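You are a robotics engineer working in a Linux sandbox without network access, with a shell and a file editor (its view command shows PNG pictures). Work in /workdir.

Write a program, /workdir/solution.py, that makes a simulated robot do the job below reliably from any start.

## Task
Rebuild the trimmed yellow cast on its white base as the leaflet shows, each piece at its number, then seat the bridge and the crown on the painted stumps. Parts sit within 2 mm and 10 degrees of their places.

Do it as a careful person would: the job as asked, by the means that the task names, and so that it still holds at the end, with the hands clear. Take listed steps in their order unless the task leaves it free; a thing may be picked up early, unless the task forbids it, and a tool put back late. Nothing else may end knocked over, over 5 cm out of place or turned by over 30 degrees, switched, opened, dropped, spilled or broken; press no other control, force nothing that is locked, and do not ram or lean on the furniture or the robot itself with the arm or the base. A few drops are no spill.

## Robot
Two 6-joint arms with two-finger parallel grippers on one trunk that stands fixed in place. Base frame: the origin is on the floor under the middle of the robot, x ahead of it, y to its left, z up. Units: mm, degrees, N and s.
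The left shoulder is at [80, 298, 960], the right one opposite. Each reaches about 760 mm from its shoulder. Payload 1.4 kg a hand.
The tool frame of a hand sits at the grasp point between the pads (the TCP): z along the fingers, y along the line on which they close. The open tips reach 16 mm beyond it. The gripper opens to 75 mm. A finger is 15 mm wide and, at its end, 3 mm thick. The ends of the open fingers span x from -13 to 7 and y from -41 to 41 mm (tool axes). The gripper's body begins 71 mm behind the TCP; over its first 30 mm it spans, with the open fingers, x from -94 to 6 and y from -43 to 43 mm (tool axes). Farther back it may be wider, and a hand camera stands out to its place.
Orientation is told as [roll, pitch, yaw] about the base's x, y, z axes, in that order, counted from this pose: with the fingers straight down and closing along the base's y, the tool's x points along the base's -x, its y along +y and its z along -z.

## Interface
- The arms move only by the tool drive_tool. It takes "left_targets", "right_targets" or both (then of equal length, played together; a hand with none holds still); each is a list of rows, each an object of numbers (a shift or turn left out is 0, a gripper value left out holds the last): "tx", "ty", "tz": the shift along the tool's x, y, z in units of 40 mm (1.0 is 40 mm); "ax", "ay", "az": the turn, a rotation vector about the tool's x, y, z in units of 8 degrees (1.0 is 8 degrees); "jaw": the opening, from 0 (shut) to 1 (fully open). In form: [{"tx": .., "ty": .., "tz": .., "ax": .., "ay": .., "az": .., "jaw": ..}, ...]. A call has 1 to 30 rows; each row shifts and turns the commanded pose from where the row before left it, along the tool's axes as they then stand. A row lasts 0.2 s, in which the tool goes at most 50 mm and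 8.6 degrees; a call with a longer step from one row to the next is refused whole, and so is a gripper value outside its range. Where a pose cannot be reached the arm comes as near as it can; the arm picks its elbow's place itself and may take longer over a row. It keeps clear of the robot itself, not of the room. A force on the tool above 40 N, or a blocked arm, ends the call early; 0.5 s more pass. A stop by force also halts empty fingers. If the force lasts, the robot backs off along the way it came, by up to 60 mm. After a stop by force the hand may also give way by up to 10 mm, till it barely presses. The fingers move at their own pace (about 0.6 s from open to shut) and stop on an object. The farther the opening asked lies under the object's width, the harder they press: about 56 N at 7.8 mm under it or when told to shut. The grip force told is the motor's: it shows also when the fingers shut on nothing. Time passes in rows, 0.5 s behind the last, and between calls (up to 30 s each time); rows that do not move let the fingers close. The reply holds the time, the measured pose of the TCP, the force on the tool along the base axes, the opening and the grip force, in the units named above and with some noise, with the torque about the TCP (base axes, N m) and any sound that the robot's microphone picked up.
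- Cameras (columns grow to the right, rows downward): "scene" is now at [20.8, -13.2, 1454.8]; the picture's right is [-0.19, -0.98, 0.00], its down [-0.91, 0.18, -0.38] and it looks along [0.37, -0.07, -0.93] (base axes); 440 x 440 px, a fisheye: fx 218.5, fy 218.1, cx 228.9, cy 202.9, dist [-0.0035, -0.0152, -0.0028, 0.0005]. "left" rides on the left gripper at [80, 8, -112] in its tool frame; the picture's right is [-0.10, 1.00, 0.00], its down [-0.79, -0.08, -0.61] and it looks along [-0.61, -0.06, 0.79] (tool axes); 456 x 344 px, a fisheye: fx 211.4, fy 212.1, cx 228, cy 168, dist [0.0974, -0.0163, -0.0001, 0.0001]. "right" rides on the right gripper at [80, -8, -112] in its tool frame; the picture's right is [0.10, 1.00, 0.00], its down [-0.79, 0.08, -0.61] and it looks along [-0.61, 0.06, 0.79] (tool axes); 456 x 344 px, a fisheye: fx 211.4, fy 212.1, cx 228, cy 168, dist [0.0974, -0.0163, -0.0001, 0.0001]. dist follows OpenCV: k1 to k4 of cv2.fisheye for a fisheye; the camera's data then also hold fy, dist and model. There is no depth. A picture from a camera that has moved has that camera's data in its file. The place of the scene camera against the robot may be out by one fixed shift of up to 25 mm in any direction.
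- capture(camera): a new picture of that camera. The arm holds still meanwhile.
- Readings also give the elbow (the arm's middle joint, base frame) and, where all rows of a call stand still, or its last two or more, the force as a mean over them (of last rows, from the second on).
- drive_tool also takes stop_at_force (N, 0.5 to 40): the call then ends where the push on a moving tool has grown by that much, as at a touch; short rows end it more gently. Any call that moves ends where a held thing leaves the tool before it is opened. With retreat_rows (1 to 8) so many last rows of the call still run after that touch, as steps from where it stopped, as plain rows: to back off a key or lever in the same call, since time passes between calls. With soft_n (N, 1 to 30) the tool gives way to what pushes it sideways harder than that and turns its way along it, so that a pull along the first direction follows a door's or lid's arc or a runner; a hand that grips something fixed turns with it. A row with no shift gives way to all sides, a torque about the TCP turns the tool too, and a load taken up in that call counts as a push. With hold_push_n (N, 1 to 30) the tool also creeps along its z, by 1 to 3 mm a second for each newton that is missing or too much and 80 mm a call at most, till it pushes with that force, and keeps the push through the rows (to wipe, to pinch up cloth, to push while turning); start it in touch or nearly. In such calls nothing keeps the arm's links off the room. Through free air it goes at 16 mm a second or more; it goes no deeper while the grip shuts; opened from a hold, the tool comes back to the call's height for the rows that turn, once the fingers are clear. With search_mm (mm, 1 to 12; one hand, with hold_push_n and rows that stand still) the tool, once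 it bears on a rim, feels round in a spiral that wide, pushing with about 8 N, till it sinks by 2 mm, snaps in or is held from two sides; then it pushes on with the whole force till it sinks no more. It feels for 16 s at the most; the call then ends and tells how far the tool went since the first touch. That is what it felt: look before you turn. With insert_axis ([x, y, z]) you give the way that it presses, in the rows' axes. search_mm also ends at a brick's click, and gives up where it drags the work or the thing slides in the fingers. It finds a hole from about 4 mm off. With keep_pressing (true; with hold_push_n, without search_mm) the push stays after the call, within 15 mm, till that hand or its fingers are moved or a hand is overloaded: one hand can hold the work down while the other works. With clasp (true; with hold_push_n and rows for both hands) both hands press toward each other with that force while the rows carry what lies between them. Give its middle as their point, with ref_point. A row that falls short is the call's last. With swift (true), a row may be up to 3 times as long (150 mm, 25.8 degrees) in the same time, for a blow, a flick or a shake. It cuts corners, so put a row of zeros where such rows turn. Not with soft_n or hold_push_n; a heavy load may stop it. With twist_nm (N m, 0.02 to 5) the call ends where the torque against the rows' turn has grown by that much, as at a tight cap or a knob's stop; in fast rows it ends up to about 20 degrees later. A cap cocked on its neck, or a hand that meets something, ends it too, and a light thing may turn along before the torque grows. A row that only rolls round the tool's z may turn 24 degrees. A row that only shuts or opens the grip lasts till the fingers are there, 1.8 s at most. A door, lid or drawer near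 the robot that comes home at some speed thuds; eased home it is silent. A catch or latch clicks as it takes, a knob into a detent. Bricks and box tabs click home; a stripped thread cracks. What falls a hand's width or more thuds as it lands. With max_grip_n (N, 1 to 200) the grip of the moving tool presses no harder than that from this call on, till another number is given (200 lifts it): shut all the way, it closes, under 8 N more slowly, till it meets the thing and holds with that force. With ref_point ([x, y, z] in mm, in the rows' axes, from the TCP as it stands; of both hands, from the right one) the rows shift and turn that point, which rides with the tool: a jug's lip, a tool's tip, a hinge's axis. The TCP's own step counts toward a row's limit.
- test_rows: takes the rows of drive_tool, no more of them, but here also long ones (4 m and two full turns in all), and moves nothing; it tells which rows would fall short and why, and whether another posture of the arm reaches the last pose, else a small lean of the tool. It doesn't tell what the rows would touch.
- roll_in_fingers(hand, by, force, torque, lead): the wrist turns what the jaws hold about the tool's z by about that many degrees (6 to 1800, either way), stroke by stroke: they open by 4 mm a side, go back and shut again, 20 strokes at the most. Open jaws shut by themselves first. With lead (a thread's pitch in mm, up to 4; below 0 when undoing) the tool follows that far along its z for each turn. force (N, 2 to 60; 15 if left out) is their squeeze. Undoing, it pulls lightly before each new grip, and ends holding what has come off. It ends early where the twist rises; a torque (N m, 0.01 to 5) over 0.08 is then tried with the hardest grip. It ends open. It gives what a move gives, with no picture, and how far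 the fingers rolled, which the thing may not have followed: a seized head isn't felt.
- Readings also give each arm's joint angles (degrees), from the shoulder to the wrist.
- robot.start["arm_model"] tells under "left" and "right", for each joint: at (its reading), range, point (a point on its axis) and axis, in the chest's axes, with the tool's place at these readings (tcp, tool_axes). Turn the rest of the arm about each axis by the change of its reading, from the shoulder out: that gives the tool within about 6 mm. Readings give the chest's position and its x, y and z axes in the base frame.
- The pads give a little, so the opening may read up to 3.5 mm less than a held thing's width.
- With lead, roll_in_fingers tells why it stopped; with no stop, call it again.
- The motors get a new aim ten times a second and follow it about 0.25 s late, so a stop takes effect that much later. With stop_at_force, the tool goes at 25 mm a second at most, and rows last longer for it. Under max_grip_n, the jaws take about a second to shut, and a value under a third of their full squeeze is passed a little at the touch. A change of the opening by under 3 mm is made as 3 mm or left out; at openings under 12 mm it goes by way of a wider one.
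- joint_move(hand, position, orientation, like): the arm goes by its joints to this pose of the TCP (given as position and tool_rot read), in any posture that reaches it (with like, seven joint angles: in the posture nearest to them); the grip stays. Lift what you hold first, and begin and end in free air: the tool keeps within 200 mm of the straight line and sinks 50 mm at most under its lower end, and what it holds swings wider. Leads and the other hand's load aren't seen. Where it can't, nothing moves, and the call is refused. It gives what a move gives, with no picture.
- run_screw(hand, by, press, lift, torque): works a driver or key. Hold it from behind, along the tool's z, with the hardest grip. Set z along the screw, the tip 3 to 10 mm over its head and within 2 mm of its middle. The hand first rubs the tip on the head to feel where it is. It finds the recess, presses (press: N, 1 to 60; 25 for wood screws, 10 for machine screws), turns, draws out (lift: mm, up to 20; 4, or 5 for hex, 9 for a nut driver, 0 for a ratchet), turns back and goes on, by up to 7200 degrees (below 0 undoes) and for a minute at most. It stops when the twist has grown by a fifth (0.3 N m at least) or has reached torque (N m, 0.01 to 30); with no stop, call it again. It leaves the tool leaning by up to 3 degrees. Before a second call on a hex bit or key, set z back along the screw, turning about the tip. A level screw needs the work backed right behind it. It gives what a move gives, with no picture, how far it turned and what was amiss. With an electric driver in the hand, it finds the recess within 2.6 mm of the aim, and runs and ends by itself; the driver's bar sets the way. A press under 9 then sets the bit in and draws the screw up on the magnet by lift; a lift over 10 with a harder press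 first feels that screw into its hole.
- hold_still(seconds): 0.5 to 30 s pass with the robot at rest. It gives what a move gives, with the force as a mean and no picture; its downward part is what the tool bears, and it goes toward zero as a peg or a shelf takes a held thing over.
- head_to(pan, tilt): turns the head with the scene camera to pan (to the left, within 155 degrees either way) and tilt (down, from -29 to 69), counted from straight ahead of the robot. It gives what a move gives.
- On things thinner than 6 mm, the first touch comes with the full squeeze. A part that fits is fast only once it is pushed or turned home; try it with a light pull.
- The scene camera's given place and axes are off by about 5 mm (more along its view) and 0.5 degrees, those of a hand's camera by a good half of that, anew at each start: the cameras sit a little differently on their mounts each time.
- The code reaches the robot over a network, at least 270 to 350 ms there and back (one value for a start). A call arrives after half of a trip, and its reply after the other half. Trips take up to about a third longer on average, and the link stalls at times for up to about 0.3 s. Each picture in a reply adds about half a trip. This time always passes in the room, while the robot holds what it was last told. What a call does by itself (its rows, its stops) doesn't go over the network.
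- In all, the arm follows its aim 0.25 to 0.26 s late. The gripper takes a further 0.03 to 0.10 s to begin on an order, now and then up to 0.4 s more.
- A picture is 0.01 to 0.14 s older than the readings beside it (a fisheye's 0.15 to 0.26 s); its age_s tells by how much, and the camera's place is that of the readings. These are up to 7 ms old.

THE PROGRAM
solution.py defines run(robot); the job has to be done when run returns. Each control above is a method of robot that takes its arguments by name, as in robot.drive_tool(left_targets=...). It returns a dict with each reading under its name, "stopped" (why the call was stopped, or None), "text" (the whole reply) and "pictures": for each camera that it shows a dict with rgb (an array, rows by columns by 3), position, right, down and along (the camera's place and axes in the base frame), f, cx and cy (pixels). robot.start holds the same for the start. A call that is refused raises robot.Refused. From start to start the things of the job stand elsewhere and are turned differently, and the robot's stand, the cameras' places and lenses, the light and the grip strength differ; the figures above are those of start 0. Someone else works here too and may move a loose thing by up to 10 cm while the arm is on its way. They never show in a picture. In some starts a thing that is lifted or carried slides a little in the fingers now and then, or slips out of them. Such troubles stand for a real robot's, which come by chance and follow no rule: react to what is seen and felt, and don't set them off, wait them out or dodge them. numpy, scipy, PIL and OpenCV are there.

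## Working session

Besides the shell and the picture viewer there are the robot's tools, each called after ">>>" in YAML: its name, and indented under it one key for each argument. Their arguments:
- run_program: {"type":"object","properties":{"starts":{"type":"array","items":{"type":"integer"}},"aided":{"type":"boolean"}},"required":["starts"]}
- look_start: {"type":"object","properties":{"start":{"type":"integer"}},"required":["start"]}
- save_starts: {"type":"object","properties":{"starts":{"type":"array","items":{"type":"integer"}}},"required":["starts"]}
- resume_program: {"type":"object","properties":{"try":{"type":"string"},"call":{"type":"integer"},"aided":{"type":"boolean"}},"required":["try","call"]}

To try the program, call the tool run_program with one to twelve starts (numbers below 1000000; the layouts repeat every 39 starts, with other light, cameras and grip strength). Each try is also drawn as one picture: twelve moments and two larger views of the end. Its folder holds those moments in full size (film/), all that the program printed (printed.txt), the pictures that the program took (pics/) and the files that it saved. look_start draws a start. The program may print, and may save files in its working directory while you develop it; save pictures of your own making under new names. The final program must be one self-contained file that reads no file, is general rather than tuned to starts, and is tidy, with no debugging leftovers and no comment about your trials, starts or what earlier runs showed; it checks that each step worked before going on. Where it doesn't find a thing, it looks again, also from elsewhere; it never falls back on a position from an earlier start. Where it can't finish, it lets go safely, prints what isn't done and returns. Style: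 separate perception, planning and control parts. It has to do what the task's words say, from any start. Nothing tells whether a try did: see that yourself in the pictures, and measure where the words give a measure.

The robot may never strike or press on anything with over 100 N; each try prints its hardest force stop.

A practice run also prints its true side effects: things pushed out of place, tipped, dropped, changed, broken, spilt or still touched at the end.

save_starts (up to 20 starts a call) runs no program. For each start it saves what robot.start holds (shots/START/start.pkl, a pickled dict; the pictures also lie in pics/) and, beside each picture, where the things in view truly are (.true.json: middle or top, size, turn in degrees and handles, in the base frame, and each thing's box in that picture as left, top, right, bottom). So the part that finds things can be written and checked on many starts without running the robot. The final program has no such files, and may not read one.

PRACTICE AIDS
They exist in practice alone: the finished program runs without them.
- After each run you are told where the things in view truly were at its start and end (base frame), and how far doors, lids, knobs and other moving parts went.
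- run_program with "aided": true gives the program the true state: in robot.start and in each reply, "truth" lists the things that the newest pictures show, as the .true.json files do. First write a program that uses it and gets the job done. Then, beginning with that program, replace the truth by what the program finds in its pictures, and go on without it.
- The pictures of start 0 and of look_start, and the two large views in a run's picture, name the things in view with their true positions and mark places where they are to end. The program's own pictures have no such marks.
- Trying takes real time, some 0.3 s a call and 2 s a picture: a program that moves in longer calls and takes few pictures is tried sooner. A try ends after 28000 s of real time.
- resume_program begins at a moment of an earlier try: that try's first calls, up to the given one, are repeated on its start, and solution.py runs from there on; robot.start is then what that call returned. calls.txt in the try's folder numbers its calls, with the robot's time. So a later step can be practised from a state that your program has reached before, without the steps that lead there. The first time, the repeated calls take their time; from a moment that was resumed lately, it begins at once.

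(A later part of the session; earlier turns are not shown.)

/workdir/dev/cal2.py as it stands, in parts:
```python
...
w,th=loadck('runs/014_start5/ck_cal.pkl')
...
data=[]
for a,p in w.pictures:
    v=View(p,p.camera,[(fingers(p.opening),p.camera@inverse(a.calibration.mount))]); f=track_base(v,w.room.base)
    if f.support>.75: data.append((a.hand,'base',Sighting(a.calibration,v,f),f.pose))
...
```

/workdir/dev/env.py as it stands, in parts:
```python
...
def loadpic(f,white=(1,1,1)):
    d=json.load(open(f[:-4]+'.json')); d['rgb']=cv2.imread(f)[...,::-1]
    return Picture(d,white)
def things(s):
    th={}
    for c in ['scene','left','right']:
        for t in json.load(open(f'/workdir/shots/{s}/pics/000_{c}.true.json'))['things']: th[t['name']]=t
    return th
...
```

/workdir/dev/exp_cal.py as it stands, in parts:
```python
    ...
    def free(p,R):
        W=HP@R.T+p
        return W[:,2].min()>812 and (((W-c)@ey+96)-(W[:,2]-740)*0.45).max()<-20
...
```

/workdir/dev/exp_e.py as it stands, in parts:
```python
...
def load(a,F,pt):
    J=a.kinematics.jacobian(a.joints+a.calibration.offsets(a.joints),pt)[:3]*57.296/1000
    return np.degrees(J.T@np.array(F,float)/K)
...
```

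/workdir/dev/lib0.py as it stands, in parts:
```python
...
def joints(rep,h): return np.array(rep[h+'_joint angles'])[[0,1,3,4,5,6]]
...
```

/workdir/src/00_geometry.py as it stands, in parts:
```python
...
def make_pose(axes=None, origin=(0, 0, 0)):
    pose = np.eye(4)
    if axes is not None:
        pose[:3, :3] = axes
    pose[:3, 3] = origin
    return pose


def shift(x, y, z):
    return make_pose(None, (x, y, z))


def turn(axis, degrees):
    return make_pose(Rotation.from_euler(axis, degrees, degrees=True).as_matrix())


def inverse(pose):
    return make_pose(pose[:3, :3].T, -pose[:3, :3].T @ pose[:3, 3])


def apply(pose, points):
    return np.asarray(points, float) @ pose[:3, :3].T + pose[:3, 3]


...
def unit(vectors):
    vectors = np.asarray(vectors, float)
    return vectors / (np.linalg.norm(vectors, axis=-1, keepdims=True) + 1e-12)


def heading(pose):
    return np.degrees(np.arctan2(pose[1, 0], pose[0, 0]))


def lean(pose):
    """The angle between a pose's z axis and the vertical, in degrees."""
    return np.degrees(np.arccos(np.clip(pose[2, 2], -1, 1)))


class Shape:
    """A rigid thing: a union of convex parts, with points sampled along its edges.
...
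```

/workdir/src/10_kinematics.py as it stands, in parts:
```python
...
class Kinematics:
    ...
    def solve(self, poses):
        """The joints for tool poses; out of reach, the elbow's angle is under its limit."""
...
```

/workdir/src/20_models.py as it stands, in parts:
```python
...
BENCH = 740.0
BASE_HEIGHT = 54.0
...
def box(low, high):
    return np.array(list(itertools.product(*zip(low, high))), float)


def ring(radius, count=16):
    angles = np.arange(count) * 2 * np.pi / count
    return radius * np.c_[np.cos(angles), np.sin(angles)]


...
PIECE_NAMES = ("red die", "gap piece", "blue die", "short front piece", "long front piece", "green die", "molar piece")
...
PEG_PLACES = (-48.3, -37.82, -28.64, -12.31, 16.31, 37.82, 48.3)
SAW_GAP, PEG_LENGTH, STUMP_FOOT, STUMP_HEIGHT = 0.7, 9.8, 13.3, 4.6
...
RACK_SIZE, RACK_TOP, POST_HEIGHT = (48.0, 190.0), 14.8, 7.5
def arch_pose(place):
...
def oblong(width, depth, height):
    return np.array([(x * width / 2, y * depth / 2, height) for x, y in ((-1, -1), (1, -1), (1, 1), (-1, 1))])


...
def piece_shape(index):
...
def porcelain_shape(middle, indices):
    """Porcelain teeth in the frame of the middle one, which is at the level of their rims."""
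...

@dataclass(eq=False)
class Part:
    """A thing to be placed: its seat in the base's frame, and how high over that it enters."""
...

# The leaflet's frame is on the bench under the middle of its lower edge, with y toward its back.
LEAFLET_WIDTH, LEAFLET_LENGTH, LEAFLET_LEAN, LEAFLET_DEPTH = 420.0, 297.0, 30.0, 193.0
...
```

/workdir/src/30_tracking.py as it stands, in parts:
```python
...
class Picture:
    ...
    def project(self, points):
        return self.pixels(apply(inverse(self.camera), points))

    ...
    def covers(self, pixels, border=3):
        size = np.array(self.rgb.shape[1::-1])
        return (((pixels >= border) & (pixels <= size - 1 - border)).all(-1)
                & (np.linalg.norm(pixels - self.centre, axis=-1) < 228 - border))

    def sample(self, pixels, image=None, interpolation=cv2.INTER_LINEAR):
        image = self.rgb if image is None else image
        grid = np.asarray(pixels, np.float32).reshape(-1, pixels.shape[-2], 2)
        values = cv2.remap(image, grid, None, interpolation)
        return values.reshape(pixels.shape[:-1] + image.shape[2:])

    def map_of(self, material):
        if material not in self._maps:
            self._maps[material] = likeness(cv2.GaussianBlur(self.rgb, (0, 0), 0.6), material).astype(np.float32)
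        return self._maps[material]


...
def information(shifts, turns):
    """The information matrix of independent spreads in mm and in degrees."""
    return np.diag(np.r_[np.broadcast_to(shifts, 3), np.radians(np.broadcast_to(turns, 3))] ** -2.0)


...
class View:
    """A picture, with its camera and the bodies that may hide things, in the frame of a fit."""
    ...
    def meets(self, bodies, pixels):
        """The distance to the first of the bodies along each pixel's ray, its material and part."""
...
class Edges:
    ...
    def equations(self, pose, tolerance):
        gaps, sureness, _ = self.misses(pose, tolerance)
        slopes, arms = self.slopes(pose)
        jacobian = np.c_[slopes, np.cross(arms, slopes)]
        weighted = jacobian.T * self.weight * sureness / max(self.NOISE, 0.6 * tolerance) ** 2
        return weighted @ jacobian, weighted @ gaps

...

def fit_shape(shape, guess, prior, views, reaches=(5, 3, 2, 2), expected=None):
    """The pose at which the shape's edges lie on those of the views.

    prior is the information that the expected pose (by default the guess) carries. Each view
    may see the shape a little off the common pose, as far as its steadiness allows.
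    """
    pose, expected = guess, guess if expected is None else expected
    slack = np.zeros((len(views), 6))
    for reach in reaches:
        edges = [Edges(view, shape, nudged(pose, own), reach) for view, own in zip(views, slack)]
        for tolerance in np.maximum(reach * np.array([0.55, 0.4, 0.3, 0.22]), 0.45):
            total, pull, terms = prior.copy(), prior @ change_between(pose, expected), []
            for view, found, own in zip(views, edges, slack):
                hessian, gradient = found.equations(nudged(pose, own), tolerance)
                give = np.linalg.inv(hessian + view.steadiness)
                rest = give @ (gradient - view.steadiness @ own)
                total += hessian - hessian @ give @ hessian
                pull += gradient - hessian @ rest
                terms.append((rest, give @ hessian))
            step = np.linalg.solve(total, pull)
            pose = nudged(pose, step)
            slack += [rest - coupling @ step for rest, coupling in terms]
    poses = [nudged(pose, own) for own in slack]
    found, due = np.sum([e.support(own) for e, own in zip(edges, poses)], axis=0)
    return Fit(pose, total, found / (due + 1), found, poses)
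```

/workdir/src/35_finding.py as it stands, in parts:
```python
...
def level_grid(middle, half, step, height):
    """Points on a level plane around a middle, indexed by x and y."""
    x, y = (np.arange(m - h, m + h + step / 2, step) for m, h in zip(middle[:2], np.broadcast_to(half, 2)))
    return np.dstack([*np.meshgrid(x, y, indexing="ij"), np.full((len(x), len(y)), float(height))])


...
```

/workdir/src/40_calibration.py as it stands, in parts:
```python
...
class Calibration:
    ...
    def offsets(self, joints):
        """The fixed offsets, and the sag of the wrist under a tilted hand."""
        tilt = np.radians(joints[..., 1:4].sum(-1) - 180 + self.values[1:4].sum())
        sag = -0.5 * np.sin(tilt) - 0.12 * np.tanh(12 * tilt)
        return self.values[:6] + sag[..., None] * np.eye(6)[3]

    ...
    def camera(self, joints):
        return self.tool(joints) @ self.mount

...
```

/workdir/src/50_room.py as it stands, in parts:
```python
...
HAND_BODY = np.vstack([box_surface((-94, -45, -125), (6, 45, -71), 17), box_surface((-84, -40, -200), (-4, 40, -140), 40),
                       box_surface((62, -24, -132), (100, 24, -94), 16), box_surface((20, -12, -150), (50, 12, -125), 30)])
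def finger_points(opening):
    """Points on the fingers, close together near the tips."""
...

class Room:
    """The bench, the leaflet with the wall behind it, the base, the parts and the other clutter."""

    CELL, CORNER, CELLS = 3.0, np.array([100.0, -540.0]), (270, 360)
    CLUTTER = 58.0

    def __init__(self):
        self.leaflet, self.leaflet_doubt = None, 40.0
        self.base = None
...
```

```bash
cd /workdir && python - <<'EOF'
s=open('dev/cal2.py').read()
s=s.replace("for a,p in w.pictures:\n","""for f in sorted(glob.glob('runs/014_start5/pics/0*t.png'))[2:16]:
    a=w.arms['right' in f]; p=loadpic(f); p.joints=a.kinematics.solve(p.camera@inverse(a.calibration.nominal_mount)); p.camera=a.calibration.camera(p.joints); p.opening=0
""")
open('dev/cal2.py','w').write(s)
EOF
python dev/cal2.py; python dev/cal3.py
```

```text
bridge 0.79; bridge 0.69; bridge 0.76; bridge 0.77; bridge 0.78; crown 0.79; crown 0.77; crown 0.81; crown 0.83; crown 0.76; long 0.87; long 0.87; long 0.83; green 0.88; green 0.87; green 0.86; blue 0.95; blue 0.81; blue 0.88; bridge 0.69; bridge 0.78; bridge 0.74; bridge 0.72; bridge 0.71; crown 0.86; crown 0.77; crown 0.67; crown 0.84; crown 0.7; long 0.91; long 0.83; long 0.9; green 0.91; green 0.77; green 0.8; blue 0.79; blue 0.74; blue 0.76; [472.33 126.06 794.  ] -130.0192812654046 [array([-2.51,  0.26,  0.18,  0.47, -0.16,  1.49,  0.57,  1.35, -0.89, -0.47,  0.2 , -0.18,  1.58]), array([ 2.29,  0.21, -0.2 , -4.47,  1.26, -2.88, -3.42, -1.61,  3.66, -0.21,  0.17, -0.21,  1.5 ])]
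base 0 chi 0.91
    base [0.55 0.67 1.01 0.22 0.13 0.17] [ 471.99  125.92 -130.04]
    green [1.06 2.22 1.56 2.47 1.35 0.77] [383.41  69.67 176.09]
    blue [0.95 1.78 2.86 1.4  1.34 0.62] [467.19 242.84  35.06]
    long [1.27 4.39 1.25 1.3  1.22 1.46] [ 549.73 -140.88  156.6 ]
    bridge [1.13 1.73 1.58 2.05 0.7  1.26] [410.66 210.36 -43.27]
    crown [0.97 2.98 3.77 4.18 2.74 0.94] [562.63  18.2  -42.23]
[-2.44  0.28  0.29  0.37 -0.17  1.53  0.62  1.3  -0.96 -0.51  0.21 -0.17  2.01  0.    0.    0.    0.    0.    0.    0.    0.    0.    0.    0.    0.  ]
[ 2.29  0.22 -0.15 -4.48  1.36 -2.7  -3.18 -1.75  3.44 -0.22  0.18 -0.33  2.    0.    0.    0.    0.    0.    0.    0.    0.    0.    0.    0.    0.  ]
crown 0 chi 2.0
    base [0.56 0.75 0.88 0.29 0.18 0.16] [ 472.24  127.48 -130.02]
    green [0.84 1.67 1.18 2.39 1.37 0.66] [383.35  70.67 176.09]
    blue [0.56 2.02 2.58 1.39 1.34 0.7 ] [466.67 243.92  35.08]
    long [1.55 2.76 1.66 1.27 1.23 1.44] [ 550.18 -139.14  156.58]
    bridge [0.72 1.43 1.23 2.09 0.68 1.24] [410.37 211.39 -43.23]
    crown [1.03 2.58 3.12 4.16 2.71 0.95] [562.54  19.92 -42.3 ]
[-2.67  0.75  0.02  0.46 -0.2   1.45  0.99  1.71 -1.27 -0.36  0.14 -0.06  3.49  0.    0.    0.    0.    0.    0.    0.    0.    0.    0.    0.    0.  ]
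[ 2.33  1.12 -0.02 -5.43  1.25 -2.55 -2.96 -1.73  3.24 -0.15  0.13 -0.43 10.17  0.    0.    0.    0.    0.    0.    0.    0.    0.    0.    0.    0.  ]
crown 1 chi 1.79
    base [0.51 0.7  0.61 0.28 0.2  0.15] [ 469.08  128.2  -129.84]
    green [0.93 1.64 0.83 2.5  1.51 0.8 ] [380.91  71.62 176.29]
    blue [0.76 1.63 2.19 1.46 1.41 0.68] [463.5  244.41  35.29]
    long [1.19 1.51 1.96 1.18 1.24 1.43] [ 548.31 -137.66  156.74]
    bridge [0.82 1.22 1.52 2.03 0.62 1.22] [407.61 211.69 -43.04]
    crown [0.83 2.76 2.78 4.21 2.69 0.92] [560.18  21.11 -42.13]
[-2.65 -0.96  0.74  1.12 -0.27  1.42  1.46  1.38 -0.11 -0.42 -0.28 -0.24 -2.84  0.71 -0.52 -0.43 -0.84  0.   -0.    0.   -0.   -0.   -0.    0.   -0.  ]
[ 2.57 -0.06  0.56 -5.19  1.22 -2.54 -2.71 -1.67  3.98 -0.13 -0.14 -0.4   6.44  0.37  0.49  0.03 -0.74 -0.    0.   -0.   -0.   -0.   -0.   -0.    0.  ]
crown 2 chi 1.79
    base [0.51 0.7  0.61 0.27 0.2  0.15] [ 469.5   127.32 -129.94]
    green [0.95 1.65 0.84 2.49 1.51 0.79] [381.29  70.86 176.2 ]
    blue [0.77 1.61 2.18 1.47 1.41 0.67] [464.22 243.56  35.19]
    long [1.23 1.45 1.97 1.18 1.25 1.44] [ 548.16 -138.59  156.64]
    bridge [0.87 1.2  1.55 2.03 0.62 1.21] [408.31 210.93 -43.14]
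    crown [0.85 2.76 2.76 4.22 2.69 0.92] [560.37  20.13 -42.23]
[-2.6  -0.93  0.7   1.13 -0.26  1.44  1.44  1.48 -0.11 -0.4  -0.28 -0.19 -2.8   0.7  -0.46 -0.46 -0.84  0.   -0.    0.   -0.   -0.   -0.    0.48 -0.5 ]
[ 2.41 -0.19  0.65 -5.14  1.21 -2.52 -2.7  -1.78  3.99 -0.15 -0.15 -0.45  5.87  0.39  0.53  0.03 -0.76 -0.    0.   -0.    0.   -0.   -0.   -0.48  0.5 ]
crown 3 chi 1.74
    base [0.43 0.67 0.61 0.27 0.18 0.17] [ 470.32  127.04 -129.94]
    green [1.05 1.65 0.92 2.54 1.5  0.79] [382.41  70.48 176.19]
    blue [0.53 1.62 2.07 1.51 1.4  0.62] [465.46 242.8   35.19]
    long [1.06 1.26 1.69 1.25 1.21 1.44] [ 548.38 -137.94  156.72]
    bridge [0.7  1.31 1.64 2.03 0.64 1.21] [409.69 210.28 -43.2 ]
    crown [0.81 2.65 2.77 4.26 2.7  0.93] [560.5   20.24 -42.17]
[-2.6  -0.67  0.31  1.21 -0.27  1.45  1.36  1.49 -0.14 -0.41 -0.25 -0.17 -2.6   0.45  0.21 -0.48  0.16 -0.03  0.27  0.17  0.07 -0.77 -0.03  0.5  -0.54]
[ 2.66  0.03  0.42 -4.92  1.18 -2.42 -2.64 -2.04  4.16 -0.18 -0.24 -0.62  5.55  0.29  0.15  0.49 -0.58 -0.4  -0.3  -0.52 -0.68 -0.33 -0.05 -0.5   0.54]
```

```bash
cd /workdir && cat > /tmp/t.py <<'EOF'
exec(open('/workdir/dev/env.py').read())
im=np.full((900,1300,3),255,np.uint8); col=dict(zip(PIECE_NAMES,[(0,0,255),(0,200,200),(255,0,0),(200,0,200),(120,0,120),(0,160,0),(0,0,0)]))
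dmax=[]
for s in range(20):
    th=things(s); l=th['cast leaflet']; b=th['white cast base']
    Lf=shift(*l['centre'][:2],0)@turn('z',l['yaw'])
    to=lambda p:tuple(np.int32(np.array([650,150])+apply(inverse(Lf),[p[0],p[1],0])[:2]*[1.2,-1.2]))
    cv2.circle(im,to(b['centre']),60,(180,180,180),1)
    for n,t in th.items():
        if n in col:
            cv2.circle(im,to(t['centre']),4,col[n],-1 if t['tilt']<20 else 1); c=np.array(t['centre'][:2]); dmax.append((np.linalg.norm(c-b['centre'][:2]),min(np.linalg.norm(c-[60,y]) for y in(300,-300)),*c))
        elif 'rack' in n or 'stand' in n:
            P=shift(*t['centre'])@turn('z',t['yaw']); cv2.polylines(im,[np.array([to(p) for p in apply(P,oblong(*t['size'][:2],0))])],True,(100,160,220),1)
    for y in(300,-300): cv2.drawMarker(im,to((60,y)),(0,0,0),cv2.MARKER_CROSS,8)
cv2.imwrite('dev/a.png',im); d=np.array(dmax); print(len(d),np.percentile(d,[0,10,50,90,100],axis=0))
EOF
python /tmp/t.py
```

```text
Traceback (most recent call last):
  File "/tmp/t.py", line 5, in <module>
    th=things(s); l=th['cast leaflet']; b=th['white cast base']
                    ~~^^^^^^^^^^^^^^^^
KeyError: 'cast leaflet'
```

View /workdir/dev/a.png

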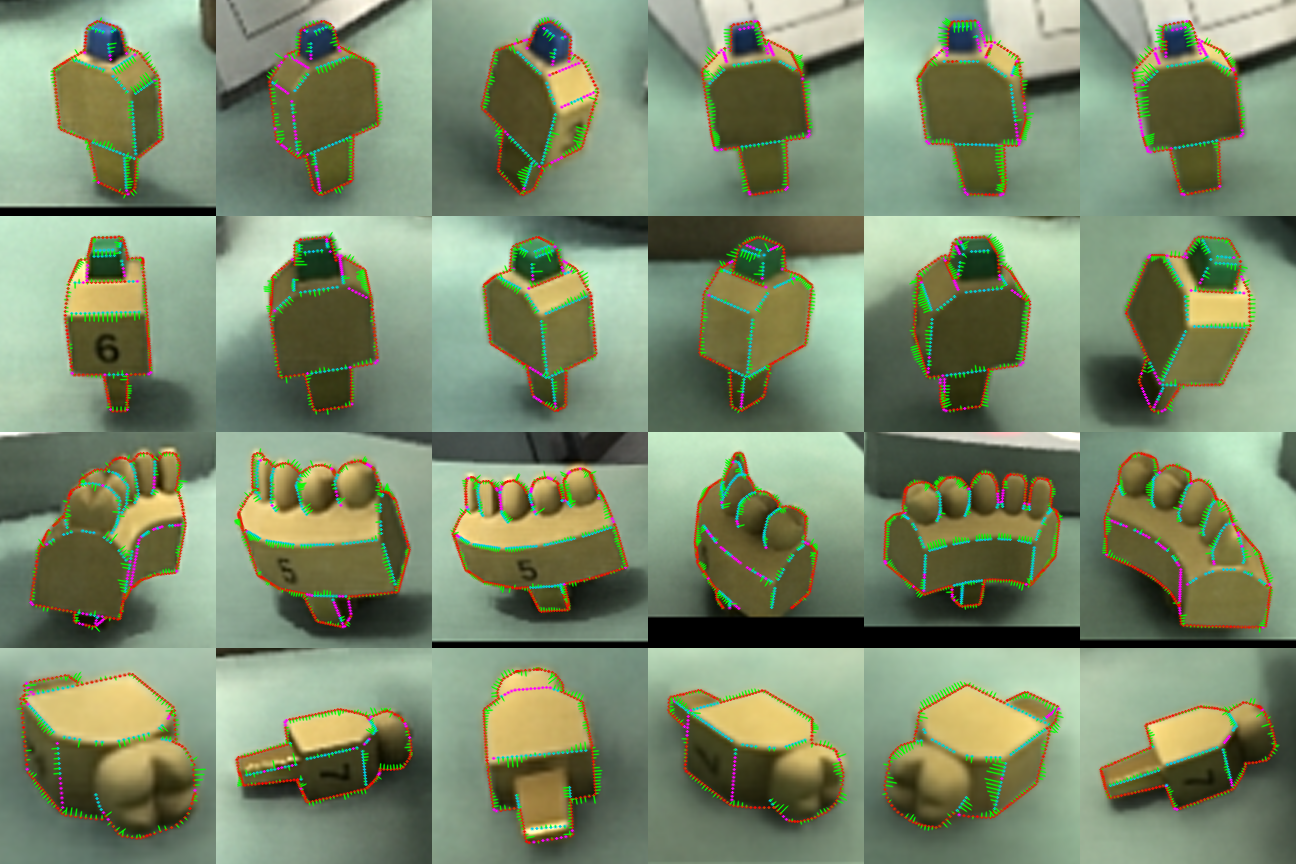

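```bash
cd /workdir && sed -i "s/th=things(s); l=th\['cast leaflet'\]; b=/th=things(s); l=th.get('cast leaflet'); b=/; s/^    Lf=/    if l is None: continue\n    Lf=/" /tmp/t.py && python /tmp/t.py
```

```text
99 [[  78.77  278.8   233.   -345.  ]
 [ 101.19  328.78  328.   -192.  ]
 [ 140.01  410.95  412.    -29.  ]
 [ 222.05  509.79  531.8   137.4 ]
 [ 302.13  614.47  631.    264.  ]]
```

View /workdir/dev/a.png

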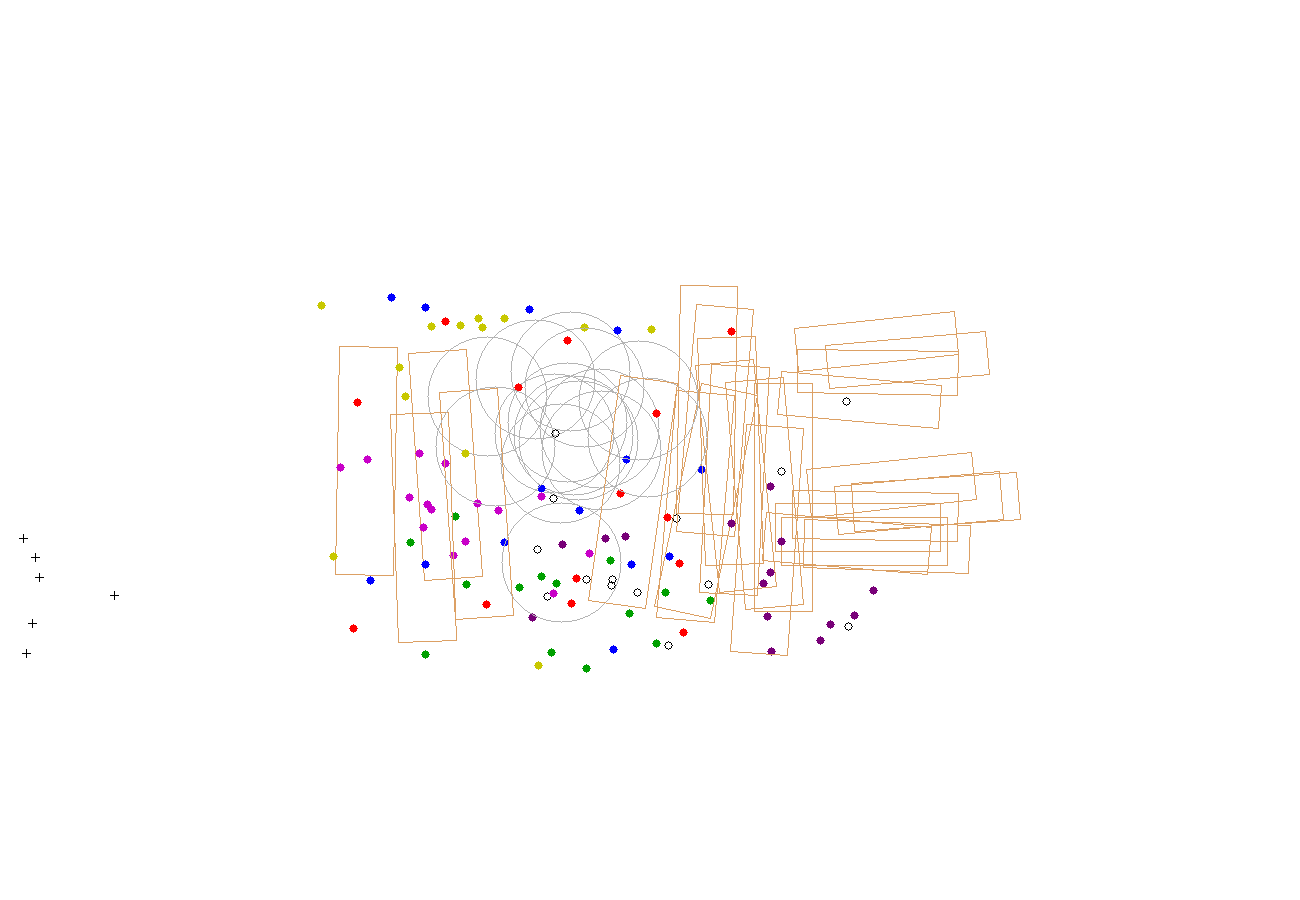

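```bash
cd /workdir && python - <<'EOF'
s=open('src/20_models.py').read()
a=s.index("@dataclass(eq=False)\nclass Part"); b=s.index("# The leaflet's frame")
new='''def resting_poses(shape):
    """The poses in which a shape lies steady on the plane z = 0, the steadiest first."""
    volumes = [ConvexHull(points).volume for points in shape.parts]
    middle = np.average([points.mean(0) for points in shape.parts], 0, volumes)
    hull, found = ConvexHull(shape.corners), []
    for plane in np.unique(hull.equations.round(3), axis=0):
        axes = Rotation.align_vectors([[0, 0, -1]], [plane[:3]])[0].as_matrix()
        points = (shape.corners - middle) @ axes.T
        height = -points[:, 2].min()
        foot = ConvexHull(points[points[:, 2] < 0.25 - height, :2], qhull_options="QJ")
        found.append((-foot.equations[:, 2].max() / height, shift(0, 0, height) @ make_pose(axes) @ shift(*-middle)))
    poses = []
    for steadiness, pose in sorted(found, key=lambda item: -item[0]):
        if steadiness > 0.045 and all(pose[2, :3] @ other[2, :3] < 0.95 for other in poses):
            poses.append(pose)
    return poses


@dataclass(eq=False)
class Part:
    """A thing to be placed: its seat in the base's frame, and how high over that it enters.

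    It stands upright on the plane z = -foot of its own frame, and in a rack its origin is at the height racked.
    """
    name: str
    shape: Shape
    material: str
    seat: np.ndarray
    entry: float
    foot: float
    racked: float

    def __post_init__(self):
        self.hull = self.shape.corners[ConvexHull(self.shape.corners).vertices]
        self.middle = (self.hull.min(0) + self.hull.max(0)) / 2
        self.upright = shift(*-self.middle[:2], self.foot)
        self.rests = [self.upright] + [pose for pose in resting_poses(self.shape) if lean(pose) > 15]


PIECES = [Part(name, piece_shape(index), "yellow", arch_pose(PEG_PLACES[index]), PEG_LENGTH, PEG_LENGTH, RACK_TOP)
          for index, name in enumerate(PIECE_NAMES)]
BRIDGE, CROWN = (Part(name, porcelain_shape(middle, indices), "porcelain", PIECES[middle].seat @ shift(0, 0, STUMP_FOOT),
                      STUMP_HEIGHT, 0.0, RACK_TOP + POST_HEIGHT)
                 for name, middle, indices in (("bridge", 1, (0, 1, 2)), ("crown", 5, (5,))))
PARTS = PIECES + [BRIDGE, CROWN]
RACK_PATCH = Shape([(box((-20, -20, -RACK_TOP), (20, 20, 0)), "wood")], spacing=20)

'''
s=s[:a]+new+s[b:]
open('src/20_models.py','w').write(s)
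EOF
cat > /tmp/t.py <<'EOF'
t0=__import__('time').time()
exec(open('/workdir/dev/env.py').read())
print(time.time()-t0)
for p in PARTS: print(p.name,np.ptp(p.hull,axis=0),p.middle,len(p.hull),[(r[2,:3].round(2).tolist()) for r in p.rests])
EOF
python /tmp/t.py
```

```text
0.40586161613464355
red die [ 9.85 14.01 27.7 ] [0.16 0.11 4.05] 20 [[0.0, 0.0, 1.0], [1.0, -0.04, 0.0], [-1.0, -0.06, -0.0], [-0.0, 1.0, -0.0], [0.0, -1.0, -0.0], [-0.0, 0.0, -1.0], [0.0, -0.85, -0.53], [0.0, 0.86, -0.51]]
gap piece [11.12 13.97 22.3 ] [-0.02  0.19  1.35] 20 [[0.0, 0.0, 1.0], [-1.0, -0.08, 0.0], [1.0, -0.07, 0.0], [-0.0, 1.0, -0.0], [0.0, -1.0, 0.0], [-0.0, 0.0, -1.0]]
blue die [ 8.24 13.98 27.7 ] [0.12 0.14 4.05] 20 [[0.0, 0.0, 1.0], [1.0, -0.07, 0.0], [-1.0, -0.09, 0.0], [-0.0, 1.0, 0.0], [0.0, -1.0, -0.0], [0.0, -0.82, -0.57], [-0.0, 0.0, -1.0], [0.0, 0.84, -0.55]]
short front piece [29.75 16.41 30.5 ] [0.33 1.21 5.45] 55 [[0.0, 0.0, 1.0], [0.9, -0.43, -0.0], [-0.82, -0.58, 0.0], [0.01, -0.92, -0.39], [-0.14, 0.87, -0.48], [0.13, 0.99, 0.0], [0.01, -1.0, 0.0], [0.01, 0.08, -1.0]]
long front piece [37.51 17.65 30.5 ] [-0.54  2.06  5.45] 62 [[0.0, 0.0, 1.0], [-0.05, -0.08, -1.0], [0.01, 0.93, -0.38], [-0.9, -0.43, 0.0], [-0.56, -0.26, 0.78], [-0.03, -0.91, -0.41], [0.01, 1.0, 0.0], [-0.03, -1.0, 0.0]]
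green die [11.12 13.97 27.7 ] [0.02 0.19 4.05] 20 [[0.0, 0.0, 1.0], [1.0, -0.08, 0.0], [-1.0, -0.07, 0.0], [0.0, 1.0, -0.0], [-0.0, -1.0, 0.0], [-0.0, 0.0, -1.0], [-0.0, -0.84, -0.54], [0.0, 0.86, -0.51]]
molar piece [ 9.85 14.01 30.2 ] [-0.16  0.11  5.3 ] 33 [[0.0, 0.0, 1.0], [1.0, -0.05, -0.01], [-1.0, -0.04, 0.01], [-0.0, 0.0, -1.0], [0.0, -0.96, -0.27], [0.0, 0.97, -0.25]]
bridge [28.07 11.25  7.8 ] [-1.33  0.41  3.9 ] 58 [[0.0, 0.0, 1.0], [0.01, 0.0, -1.0], [-0.06, 0.82, 0.56], [-0.04, -0.92, -0.38], [0.08, 0.89, -0.45], [-0.04, -1.0, -0.05], [0.09, 0.99, -0.05], [0.99, -0.14, 0.06], [-0.95, -0.16, 0.25]]
crown [ 9.83 10.33  7.6 ] [ 0.  -0.   3.8] 40 [[0.0, 0.0, 1.0], [-0.0, 0.0, -1.0], [-0.94, 0.0, -0.33], [0.94, 0.0, -0.33], [1.0, 0.0, 0.02], [-1.0, 0.0, 0.02], [0.0, 0.9, -0.43], [0.0, -0.9, -0.43], [0.47, 0.88, 0.04], [0.47, -0.88, 0.04], [-0.47, 0.88, 0.04], [-0.47, -0.88, 0.04], [-0.82, 0.42, -0.39], [-0.82, -0.42, -0.39], [0.82, 0.42, -0.39], [0.82, -0.42, -0.39], [-0.42, 0.81, -0.42], [0.42, 0.81, -0.42], [-0.42, -0.81, -0.42], [0.42, -0.81, -0.42], [0.9, -0.44, 0.0], [0.9, 0.44, 0.0], [-0.9, -0.44, 0.0], [-0.9, 0.44, 0.0], [0.0, 1.0, -0.04], [0.0, -1.0, -0.04]]
```

```bash
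cd /workdir && sed -i 's/for pose in resting_poses(self.shape) if lean(pose) > 15\]/for pose in resting_poses(self.shape) if lean(pose) > 15][:9]/' src/20_models.py && cat > src/45_survey.py <<'EOF'


# ======================================================================================
# Perception: the survey of the bench, and telling which part lies how.
# ======================================================================================

CELL = 3.0
GRID = level_grid((490, 0), (390, 540), CELL, BENCH)
CLUTTER = 58.0


def cell_of(points):
    index = np.round((points[..., :2] - GRID[0, 0, :2]) / CELL).astype(int)
    return np.clip(index[..., 0], 0, GRID.shape[0] - 1), np.clip(index[..., 1], 0, GRID.shape[1] - 1)


def disc(radius):
    size = 2 * int(round(radius)) + 1
    return cv2.getStructuringElement(cv2.MORPH_ELLIPSE, (size, size))


def white_gains(picture, base):
    """The gains that make the top of the base neutral."""
    points = apply(base, level_grid((0, 0), 28, 2, 0))
    colours = picture.sample(picture.project(points)).reshape(-1, 3)
    colours = colours[(colours.min(1) > 45) & (colours.max(1) < 250)]
    return np.median(colours / colours[:, 1:2], 0) / np.exp([0.01, 0, -0.02]) if len(colours) > 100 else np.ones(3)


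class Survey:
    """Gathers what pictures tell of each cell of the bench: how low it is free, and its colour."""

    LEVELS = np.array([0, 8, RACK_TOP, 24, 34, 46])
    RANGE = 340.0
    # Where parts are sought: their material, and the height of their middle on the bench or in a rack.
    LAYERS = (("yellow", 6.0), ("yellow", 17.0), ("porcelain", 4.5), ("porcelain", 26.0))

    def __init__(self):
        self.free = np.zeros((len(self.LEVELS),) + GRID.shape[:2], np.uint8)
        self.wood = np.zeros(GRID.shape[:2], np.uint8)
        self.ayes, self.noes = np.zeros((2, len(self.LAYERS)) + GRID.shape[:2], np.uint8)

    def add(self, picture):
        def at(height, mask):
            points = GRID + [0, 0, height]
            near = np.linalg.norm(points - picture.camera[:3, 3], axis=2) < self.RANGE
            pixels = picture.project(points[near])
            whole = np.round(pixels[picture.covers(pixels)]).astype(int)
            near[near] = picture.covers(pixels)
            values = np.zeros(near.shape + mask.shape[2:], np.uint8)
            values[near] = mask[whole[:, 1], whole[:, 0]]
            return values

        masks = {name: np.uint8(picture.map_of(name) > 0.45) for name in ("bench", "wood", "yellow", "porcelain")}
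        bench, ground = cv2.erode(masks["bench"], disc(1)), cv2.erode(masks["bench"] | masks["wood"], disc(1))
        self.free += np.maximum.accumulate([at(level, ground if level >= RACK_TOP else bench) for level in self.LEVELS])
        self.wood += at(RACK_TOP, masks["wood"])
        masks["porcelain"] &= picture.rgb.min(2) > 40
        for layer, (material, height) in enumerate(self.LAYERS):
            mask = cv2.morphologyEx(masks[material], cv2.MORPH_OPEN, np.ones((2, 2), np.uint8))
            votes = at(height, np.dstack([cv2.dilate(mask, disc(1)), ground & (1 - cv2.dilate(mask, disc(3)))]))
            self.ayes[layer] += votes[..., 0]
            self.noes[layer] += votes[..., 1]

    def bench(self):
        """The cells where the bench is bare."""
        bare = cv2.morphologyEx(np.uint8(self.free[0] >= 2), cv2.MORPH_OPEN, disc(1))
        labels, count = ndimage.label(bare)
        return (np.bincount(labels.ravel()) > 150)[labels] & (bare > 0)

    def racks(self):
        """The cells of the wooden racks, with what stands on them."""
        return cv2.morphologyEx(np.uint8((self.wood >= 2) & (self.free[0] <= self.wood // 3)), cv2.MORPH_OPEN, disc(2)) > 0

    def heights(self):
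        """An upper bound of how high things stand in each cell; nothing stands beside the bench."""
        heights = np.r_[self.LEVELS, CLUTTER][(self.free < 2).sum(0)]
        heights[self.racks()] = RACK_TOP
        outline = np.zeros(heights.shape, np.uint8)
        if self.bench().any():
            cv2.fillConvexPoly(outline, cv2.convexHull(np.argwhere(self.bench())[:, ::-1].astype(np.int32)), 1)
            heights[outline == 0] = 0
        return heights

    def spots(self, material):
        """The places that show a material from several sides, the clearest first."""
        layers = [k for k, layer in enumerate(self.LAYERS) if layer[0] == material]
        ayes, noes = self.ayes[layers].astype(np.float32), self.noes[layers].astype(np.float32)
        scores = ndimage.gaussian_filter((ayes - noes) / (ayes + noes + 1.5), (0, 0.8, 0.8))
        score, heights = scores.max(0), self.heights()
        if material == "porcelain":
            around = np.float32(disc(8)) - np.pad(disc(5), 3)
            score[cv2.filter2D(np.float32(heights <= RACK_TOP), -1, around / around.sum()) < 0.6] = 0
        peaks = np.argwhere((score == ndimage.maximum_filter(score, 9)) & (score > 0.25))
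        return [GRID[i, j] + [0, 0, self.LAYERS[layers[scores[:, i, j].argmax()]][1]]
                for i, j in sorted(peaks, key=lambda cell: -score[tuple(cell)])]

    def rack_at(self, point):
        """The pose of the rack under a point: its y runs along it, toward that point."""
        labels = ndimage.label(cv2.morphologyEx(np.uint8(self.racks()), cv2.MORPH_CLOSE, disc(4)))[0]
        label = labels[cell_of(point)]
        if label == 0 or (labels == label).sum() * CELL ** 2 < 0.4 * np.prod(RACK_SIZE):
            return None
        middle, size, angle = cv2.minAreaRect(np.float32(GRID[labels == label][:, :2]))
        pose = shift(*middle, BENCH + RACK_TOP) @ turn("z", angle + 90 * (size[0] > size[1]))
        return pose if apply(inverse(pose), point)[1] > 0 else pose @ turn("z", 180)


def colour_map(picture, material):
    """How far each pixel looks like a part of that material, its painted stump included."""
    colours = ("yellow", "red", "green", "blue") if material == "yellow" else (material,)
    return np.max([picture.map_of(colour) for colour in colours], 0)


def blob_near(view, material, point):
    """The pixels of the patch of a part's colour that shows near a point, or None."""
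    mask = np.uint8(colour_map(view.picture, material) > 0.35)
    labels, count = ndimage.label(cv2.morphologyEx(cv2.morphologyEx(mask, cv2.MORPH_OPEN, disc(1)), cv2.MORPH_CLOSE, disc(1)))
    pixels = np.argwhere(labels)[:, ::-1]
    sight = apply(inverse(view.camera), point)
    off = np.linalg.norm(np.cross(view.picture.rays(pixels), sight), axis=1)
    votes = np.bincount(labels[labels > 0], np.exp(-0.5 * (off / 7) ** 2), count + 1)
    if votes.max() < 12:
        return None
    return pixels[(labels[labels > 0] == votes.argmax()) & (off < 32)]


def silhouette(view, blob, points):
    """Compares stacks of points with a blob: how far the outlines differ, and the shift that matches them (mm)."""
    rays = view.picture.rays(blob) @ view.camera[:3, :3].T
    along = unit(rays.mean(0))
    across = unit(np.cross(along, view.camera[:3, 0]))
    plane, directions = np.array([across, np.cross(along, across)]), ring(1, 16)
    sight = points - view.camera[:3, 3]
    seen, expected = (((v @ plane.T / (v @ along)[..., None]) @ directions.T).max(-2) for v in (rays, sight))
    gaps = (seen - expected) * np.linalg.norm(sight.mean(-2), axis=-1, keepdims=True)
    move = gaps @ directions / 8
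    return np.sqrt(((gaps - move @ directions.T) ** 2).mean(-1)), move @ plane


def number_contrast(view, part, pose, side):
    """How much darker than its face the number's place shows on the outer (-1) or inner (1) face, or None."""
    normal = side * pose[:3, 1]
    if normal @ unit(view.camera[:3, 3] - pose[:3, 3]) < 0.4:
        return None
    points = apply(inverse(view.camera) @ pose @ shift(0, 7 * side, 5) @ turn("x", 90), level_grid((0, 0), (1.8, 2.7), 0.3, 0))
    red = view.picture.sample(view.picture.pixels(points))[..., 0]
    return 1 - np.percentile(red, 12) / max(np.percentile(red, 88), 1)


def agreement(part, fit, views, blobs):
    """How well a fitted part explains the views: by its edges, its area, its stump's colour and its number."""
    overlaps, stump, numbers = [], [], []
    for view, blob, pose in zip(views, blobs, fit.poses):
        corners = np.vstack([blob, view.picture.pixels(apply(inverse(view.camera) @ pose, part.hull))])
        pixels = np.mgrid[tuple(slice(int(low), int(high) + 2) for low, high in zip(corners.min(0), corners.max(0)))].reshape(2, -1).T
        pixels = pixels[view.picture.covers(pixels)]
        _, material, index = view.meets([(part.shape, pose)] + view.others, pixels)
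        drawn, seen = index >= 0, np.isin(pixels @ [1, 1000], blob @ [1, 1000])
        overlaps.append((drawn & seen).sum() / ((drawn | seen).sum() + 1))
        for colour in ("red", "green", "blue"):
            painted = view.picture.map_of(colour)[pixels[:, 1], pixels[:, 0]] > 0.4
            stump.append([(painted & (material == colour)).sum(), ((painted & seen) | (material == colour)).sum()])
        if part.material == "yellow":
            contrasts = [(side, number_contrast(view, part, pose, side)) for side in (-1, 1)]
            numbers += [-side * np.clip(contrast - 0.2, -0.15, 0.15) for side, contrast in contrasts if contrast is not None]
    matched, due = np.sum(stump, 0)
    return np.mean(overlaps) + 0.5 * fit.support + 0.3 * ((matched + 10) / (due + 10) - 1) + np.sum(numbers) / max(1, len(numbers))


@dataclass
class Find:
    """A part as it was found: on the bench or in a rack."""
    part: Part
    pose: np.ndarray
    racked: bool
    score: float = 0.0

    def support(self):
        """The bodies that hide its underside."""
        return [(RACK_PATCH, shift(*self.pose[:2, 3], BENCH + RACK_TOP))] if self.racked else []

    def prior(self, across, yaw):
        tilt = 0.7 if lean(self.pose) < 1 else 3.0 if self.part.material == "yellow" else 8.0
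        return information((across, across, 1.0), (tilt, tilt, yaw))


def identify(parts, views, point, racked):
    """Which of the parts, all of one material, lies at a point and how: the likely finds, the best first."""
    blobs = [blob_near(view, parts[0].material, point) for view in views]
    views, blobs = [v for v, b in zip(views, blobs) if b is not None], [b for b in blobs if b is not None]
    if not views:
        return []
    guesses = []
    for part in parts:
        rests = [shift(0, 0, part.racked - part.foot) @ part.upright] if racked else part.rests
        outline = part.shape.corners[part.shape.corners[:, 2] > -0.1] if racked else part.hull
        for rest in rests:
            poses = np.array([shift(*point[:2], BENCH) @ turn("z", yaw) @ rest for yaw in range(0, 360, 12)])
            for _ in range(2):
                points = outline @ poses[:, :3, :3].transpose(0, 2, 1) + poses[:, None, :3, 3]
                misses, moves = zip(*(silhouette(view, blob, points) for view, blob in zip(views, blobs)))
                poses[:, :2, 3] += 1.3 * np.mean(moves, 0)[:, :2]
            miss = np.mean(misses, 0)
            best = np.flatnonzero(miss <= np.minimum(np.roll(miss, 1), np.roll(miss, -1)))
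            guesses += [(miss[k], Find(part, poses[k], racked)) for k in best]
    finds = []
    for _, guess in sorted(guesses, key=lambda item: item[0])[:7 + 2 * len(parts)]:
        starts = [silhouette(view, blob, apply(guess.pose, guess.part.shape.corners[guess.part.shape.corners[:, 2] > -0.1]
                                               if racked else guess.part.hull))[1] for view, blob in zip(views, blobs)]
        own = [View(view.picture, view.camera, view.others + guess.support(), view.steadiness) for view in views]
        fit = fit_shape(guess.part.shape, guess.pose, guess.prior(6, 15), own, (4, 3, 2), shifts=starts)
        finds.append(Find(guess.part, settled(guess, fit.pose), racked, agreement(guess.part, fit, own, blobs)))
    return sorted(finds, key=lambda find: -find.score)


def settled(find, pose):
    """A fitted pose of a found part, put back on what bears it."""
    if lean(find.pose) < 1:
        return shift(*pose[:2, 3], find.pose[2, 3]) @ turn("z", heading(pose))
    return shift(0, 0, BENCH - apply(pose, find.part.hull)[:, 2].min()) @ pose
EOF
python - <<'EOF'
s=open('/workdir/src/30_tracking.py').read()
s=s.replace("def fit_shape(shape, guess, prior, views, reaches=(5, 3, 2, 2), expected=None):","def fit_shape(shape, guess, prior, views, reaches=(5, 3, 2, 2), expected=None, shifts=0):")
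s=s.replace("""may see the shape a little off the common pose, as far as its steadiness allows.""","""may see the shape a little off the common pose, as far as its steadiness allows; shifts
    are first guesses of that.""")
s=s.replace("""    slack = np.zeros((len(views), 6))
""","""    slack = np.zeros((len(views), 6))
    slack[:, :3] = shifts
""")
open('/workdir/src/30_tracking.py','w').write(s)

s=open('/workdir/src/40_calibration.py').read()
s=s.replace('''        """The fixed offsets, and the sag of the wrist under a tilted hand."""
        tilt = np.radians(joints[..., 1:4].sum(-1) - 180 + self.values[1:4].sum())
        sag = -0.5 * np.sin(tilt) - 0.12 * np.tanh(12 * tilt)
        return self.values[:6] + sag[..., None] * np.eye(6)[3]''','''        """The fixed offsets, the sag of the outstretched arm, and that of the wrist under a tilted hand."""
        lift, fore, tilt = np.moveaxis(np.radians(np.cumsum(joints[..., 1:4] + self.values[1:4], -1)), -1, 0)
        arm = 0.6 * (np.sin(lift) + np.sin(fore) - 1.5)
        wrist = 0.5 * np.sin(tilt) + 0.12 * np.tanh(12 * np.sin(tilt))
        return self.values[:6] + arm[..., None] * np.eye(6)[1] + wrist[..., None] * np.eye(6)[3]''')
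open('/workdir/src/40_calibration.py','w').write(s)

s=open('/workdir/src/50_room.py').read()
a=s.index("class Room:")
s=s[:a]+'''def carried(poses, points):
    """Points of the tool at each of a stack of tool poses."""
    return points @ np.swapaxes(poses[..., :3, :3], -1, -2) + poses[..., None, :3, 3]


class Room:
    """The bench, the leaflet with the wall behind it, the base, the parts and the other clutter."""

    def __init__(self):
        self.leaflet, self.leaflet_doubt = None, 40.0
        self.base = None
        self.loose = {}
        self.seated = []
        self.survey = Survey()
        self.heights = self.wide_heights = np.full(GRID.shape[:2], CLUTTER)
        self.open_bench = np.zeros(GRID.shape[:2], bool)

    def map_heights(self, unknown=()):
        """Takes over the survey's heights, less the known parts; the unknown spots count as tall."""
        heights, racks = self.survey.heights(), self.survey.racks()
        self.open_bench = self.survey.bench()
        for find in self.loose.values():
            outline = cv2.convexHull(np.c_[cell_of(apply(find.pose, find.part.hull))][:, ::-1].astype(np.int32))
            under = cv2.dilate(cv2.fillConvexPoly(np.zeros(heights.shape, np.uint8), outline, 1), disc(2)) > 0
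            heights[under] = np.where(racks[under] | find.racked, RACK_TOP, 0)
            self.open_bench |= under & (heights == 0)
        for spot in unknown:
            under = np.linalg.norm(GRID[..., :2] - spot[:2], axis=2) < 20
            heights[under] = np.maximum(heights[under], 36)
            self.open_bench &= ~under
        heights[self.from_base(GRID) < 3] = 0
        heights[self.from_leaflet(GRID + [0, 0, 10]) + self.leaflet_doubt < 3] = 0
        heights = cv2.morphologyEx(np.float32(heights), cv2.MORPH_OPEN, np.ones((2, 2), np.uint8), anchor=(0, 0))
        self.heights, self.wide_heights = cv2.dilate(heights, disc(1)), cv2.dilate(heights, disc(5))

    def bodies(self, ignore=None):
        """The shapes and poses of the parts, but for one."""
        return ([(find.part.shape, find.pose) for find in self.loose.values() if find.part is not ignore]
                + [(part.shape, self.base @ part.seat) for part in self.seated if part is not ignore])

    def from_leaflet(self, points):
        x, y, z = np.moveaxis(apply(inverse(self.leaflet), points), -1, 0)
        slope = np.radians(LEAFLET_LEAN)
        face = (z - 7.5) * np.sin(slope) - y * np.cos(slope)
        board = np.maximum.reduce([np.abs(x) - LEAFLET_WIDTH / 2, face, -y - 3, z - 7.5 - LEAFLET_LENGTH * np.cos(slope)])
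        return np.minimum(board, LEAFLET_DEPTH - 20 - y) - self.leaflet_doubt

    def from_base(self, points):
        x, y, z = np.moveaxis(apply(inverse(self.base), points), -1, 0)
        return np.maximum(np.hypot(x, y) - 52, z)

    def distances(self, points, ignore=None, wide=False):
        """About how far each point is from everything but the ignored part."""
        heights = self.wide_heights if wide else self.heights
        distance = np.minimum.reduce([points[..., 2] - BENCH - heights[cell_of(points)],
                                      self.from_leaflet(points), self.from_base(points)])
        low = points[..., 2] < BENCH + BASE_HEIGHT + 45
        points, nearest = points[low], distance[low]
        for shape, pose in self.bodies(ignore):
            near = ((points - pose[:3, 3]) ** 2).sum(-1) < 48 ** 2
            if near.any():
                local = apply(inverse(pose), points[near])
                inside = [(local @ planes[:, :3].T + planes[:, 3]).max(1) for planes in shape.planes]
                nearest[near] = np.minimum(nearest[near], np.min(inside, 0))
        distance[low] = nearest
        return distance

    def clearance(self, poses, opening, ignore=None, load=None):
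        """For tool poses: the room left to the hand's body, and to its fingers and their load."""
        fingers = finger_points(opening) if load is None else np.vstack([finger_points(opening), load])
        return [self.distances(carried(poses, points), ignore, wide).min(-1) for points, wide in ((HAND_BODY, True), (fingers, False))]
'''
open('/workdir/src/50_room.py','w').write(s)
EOF
```

```text
(no output)
```

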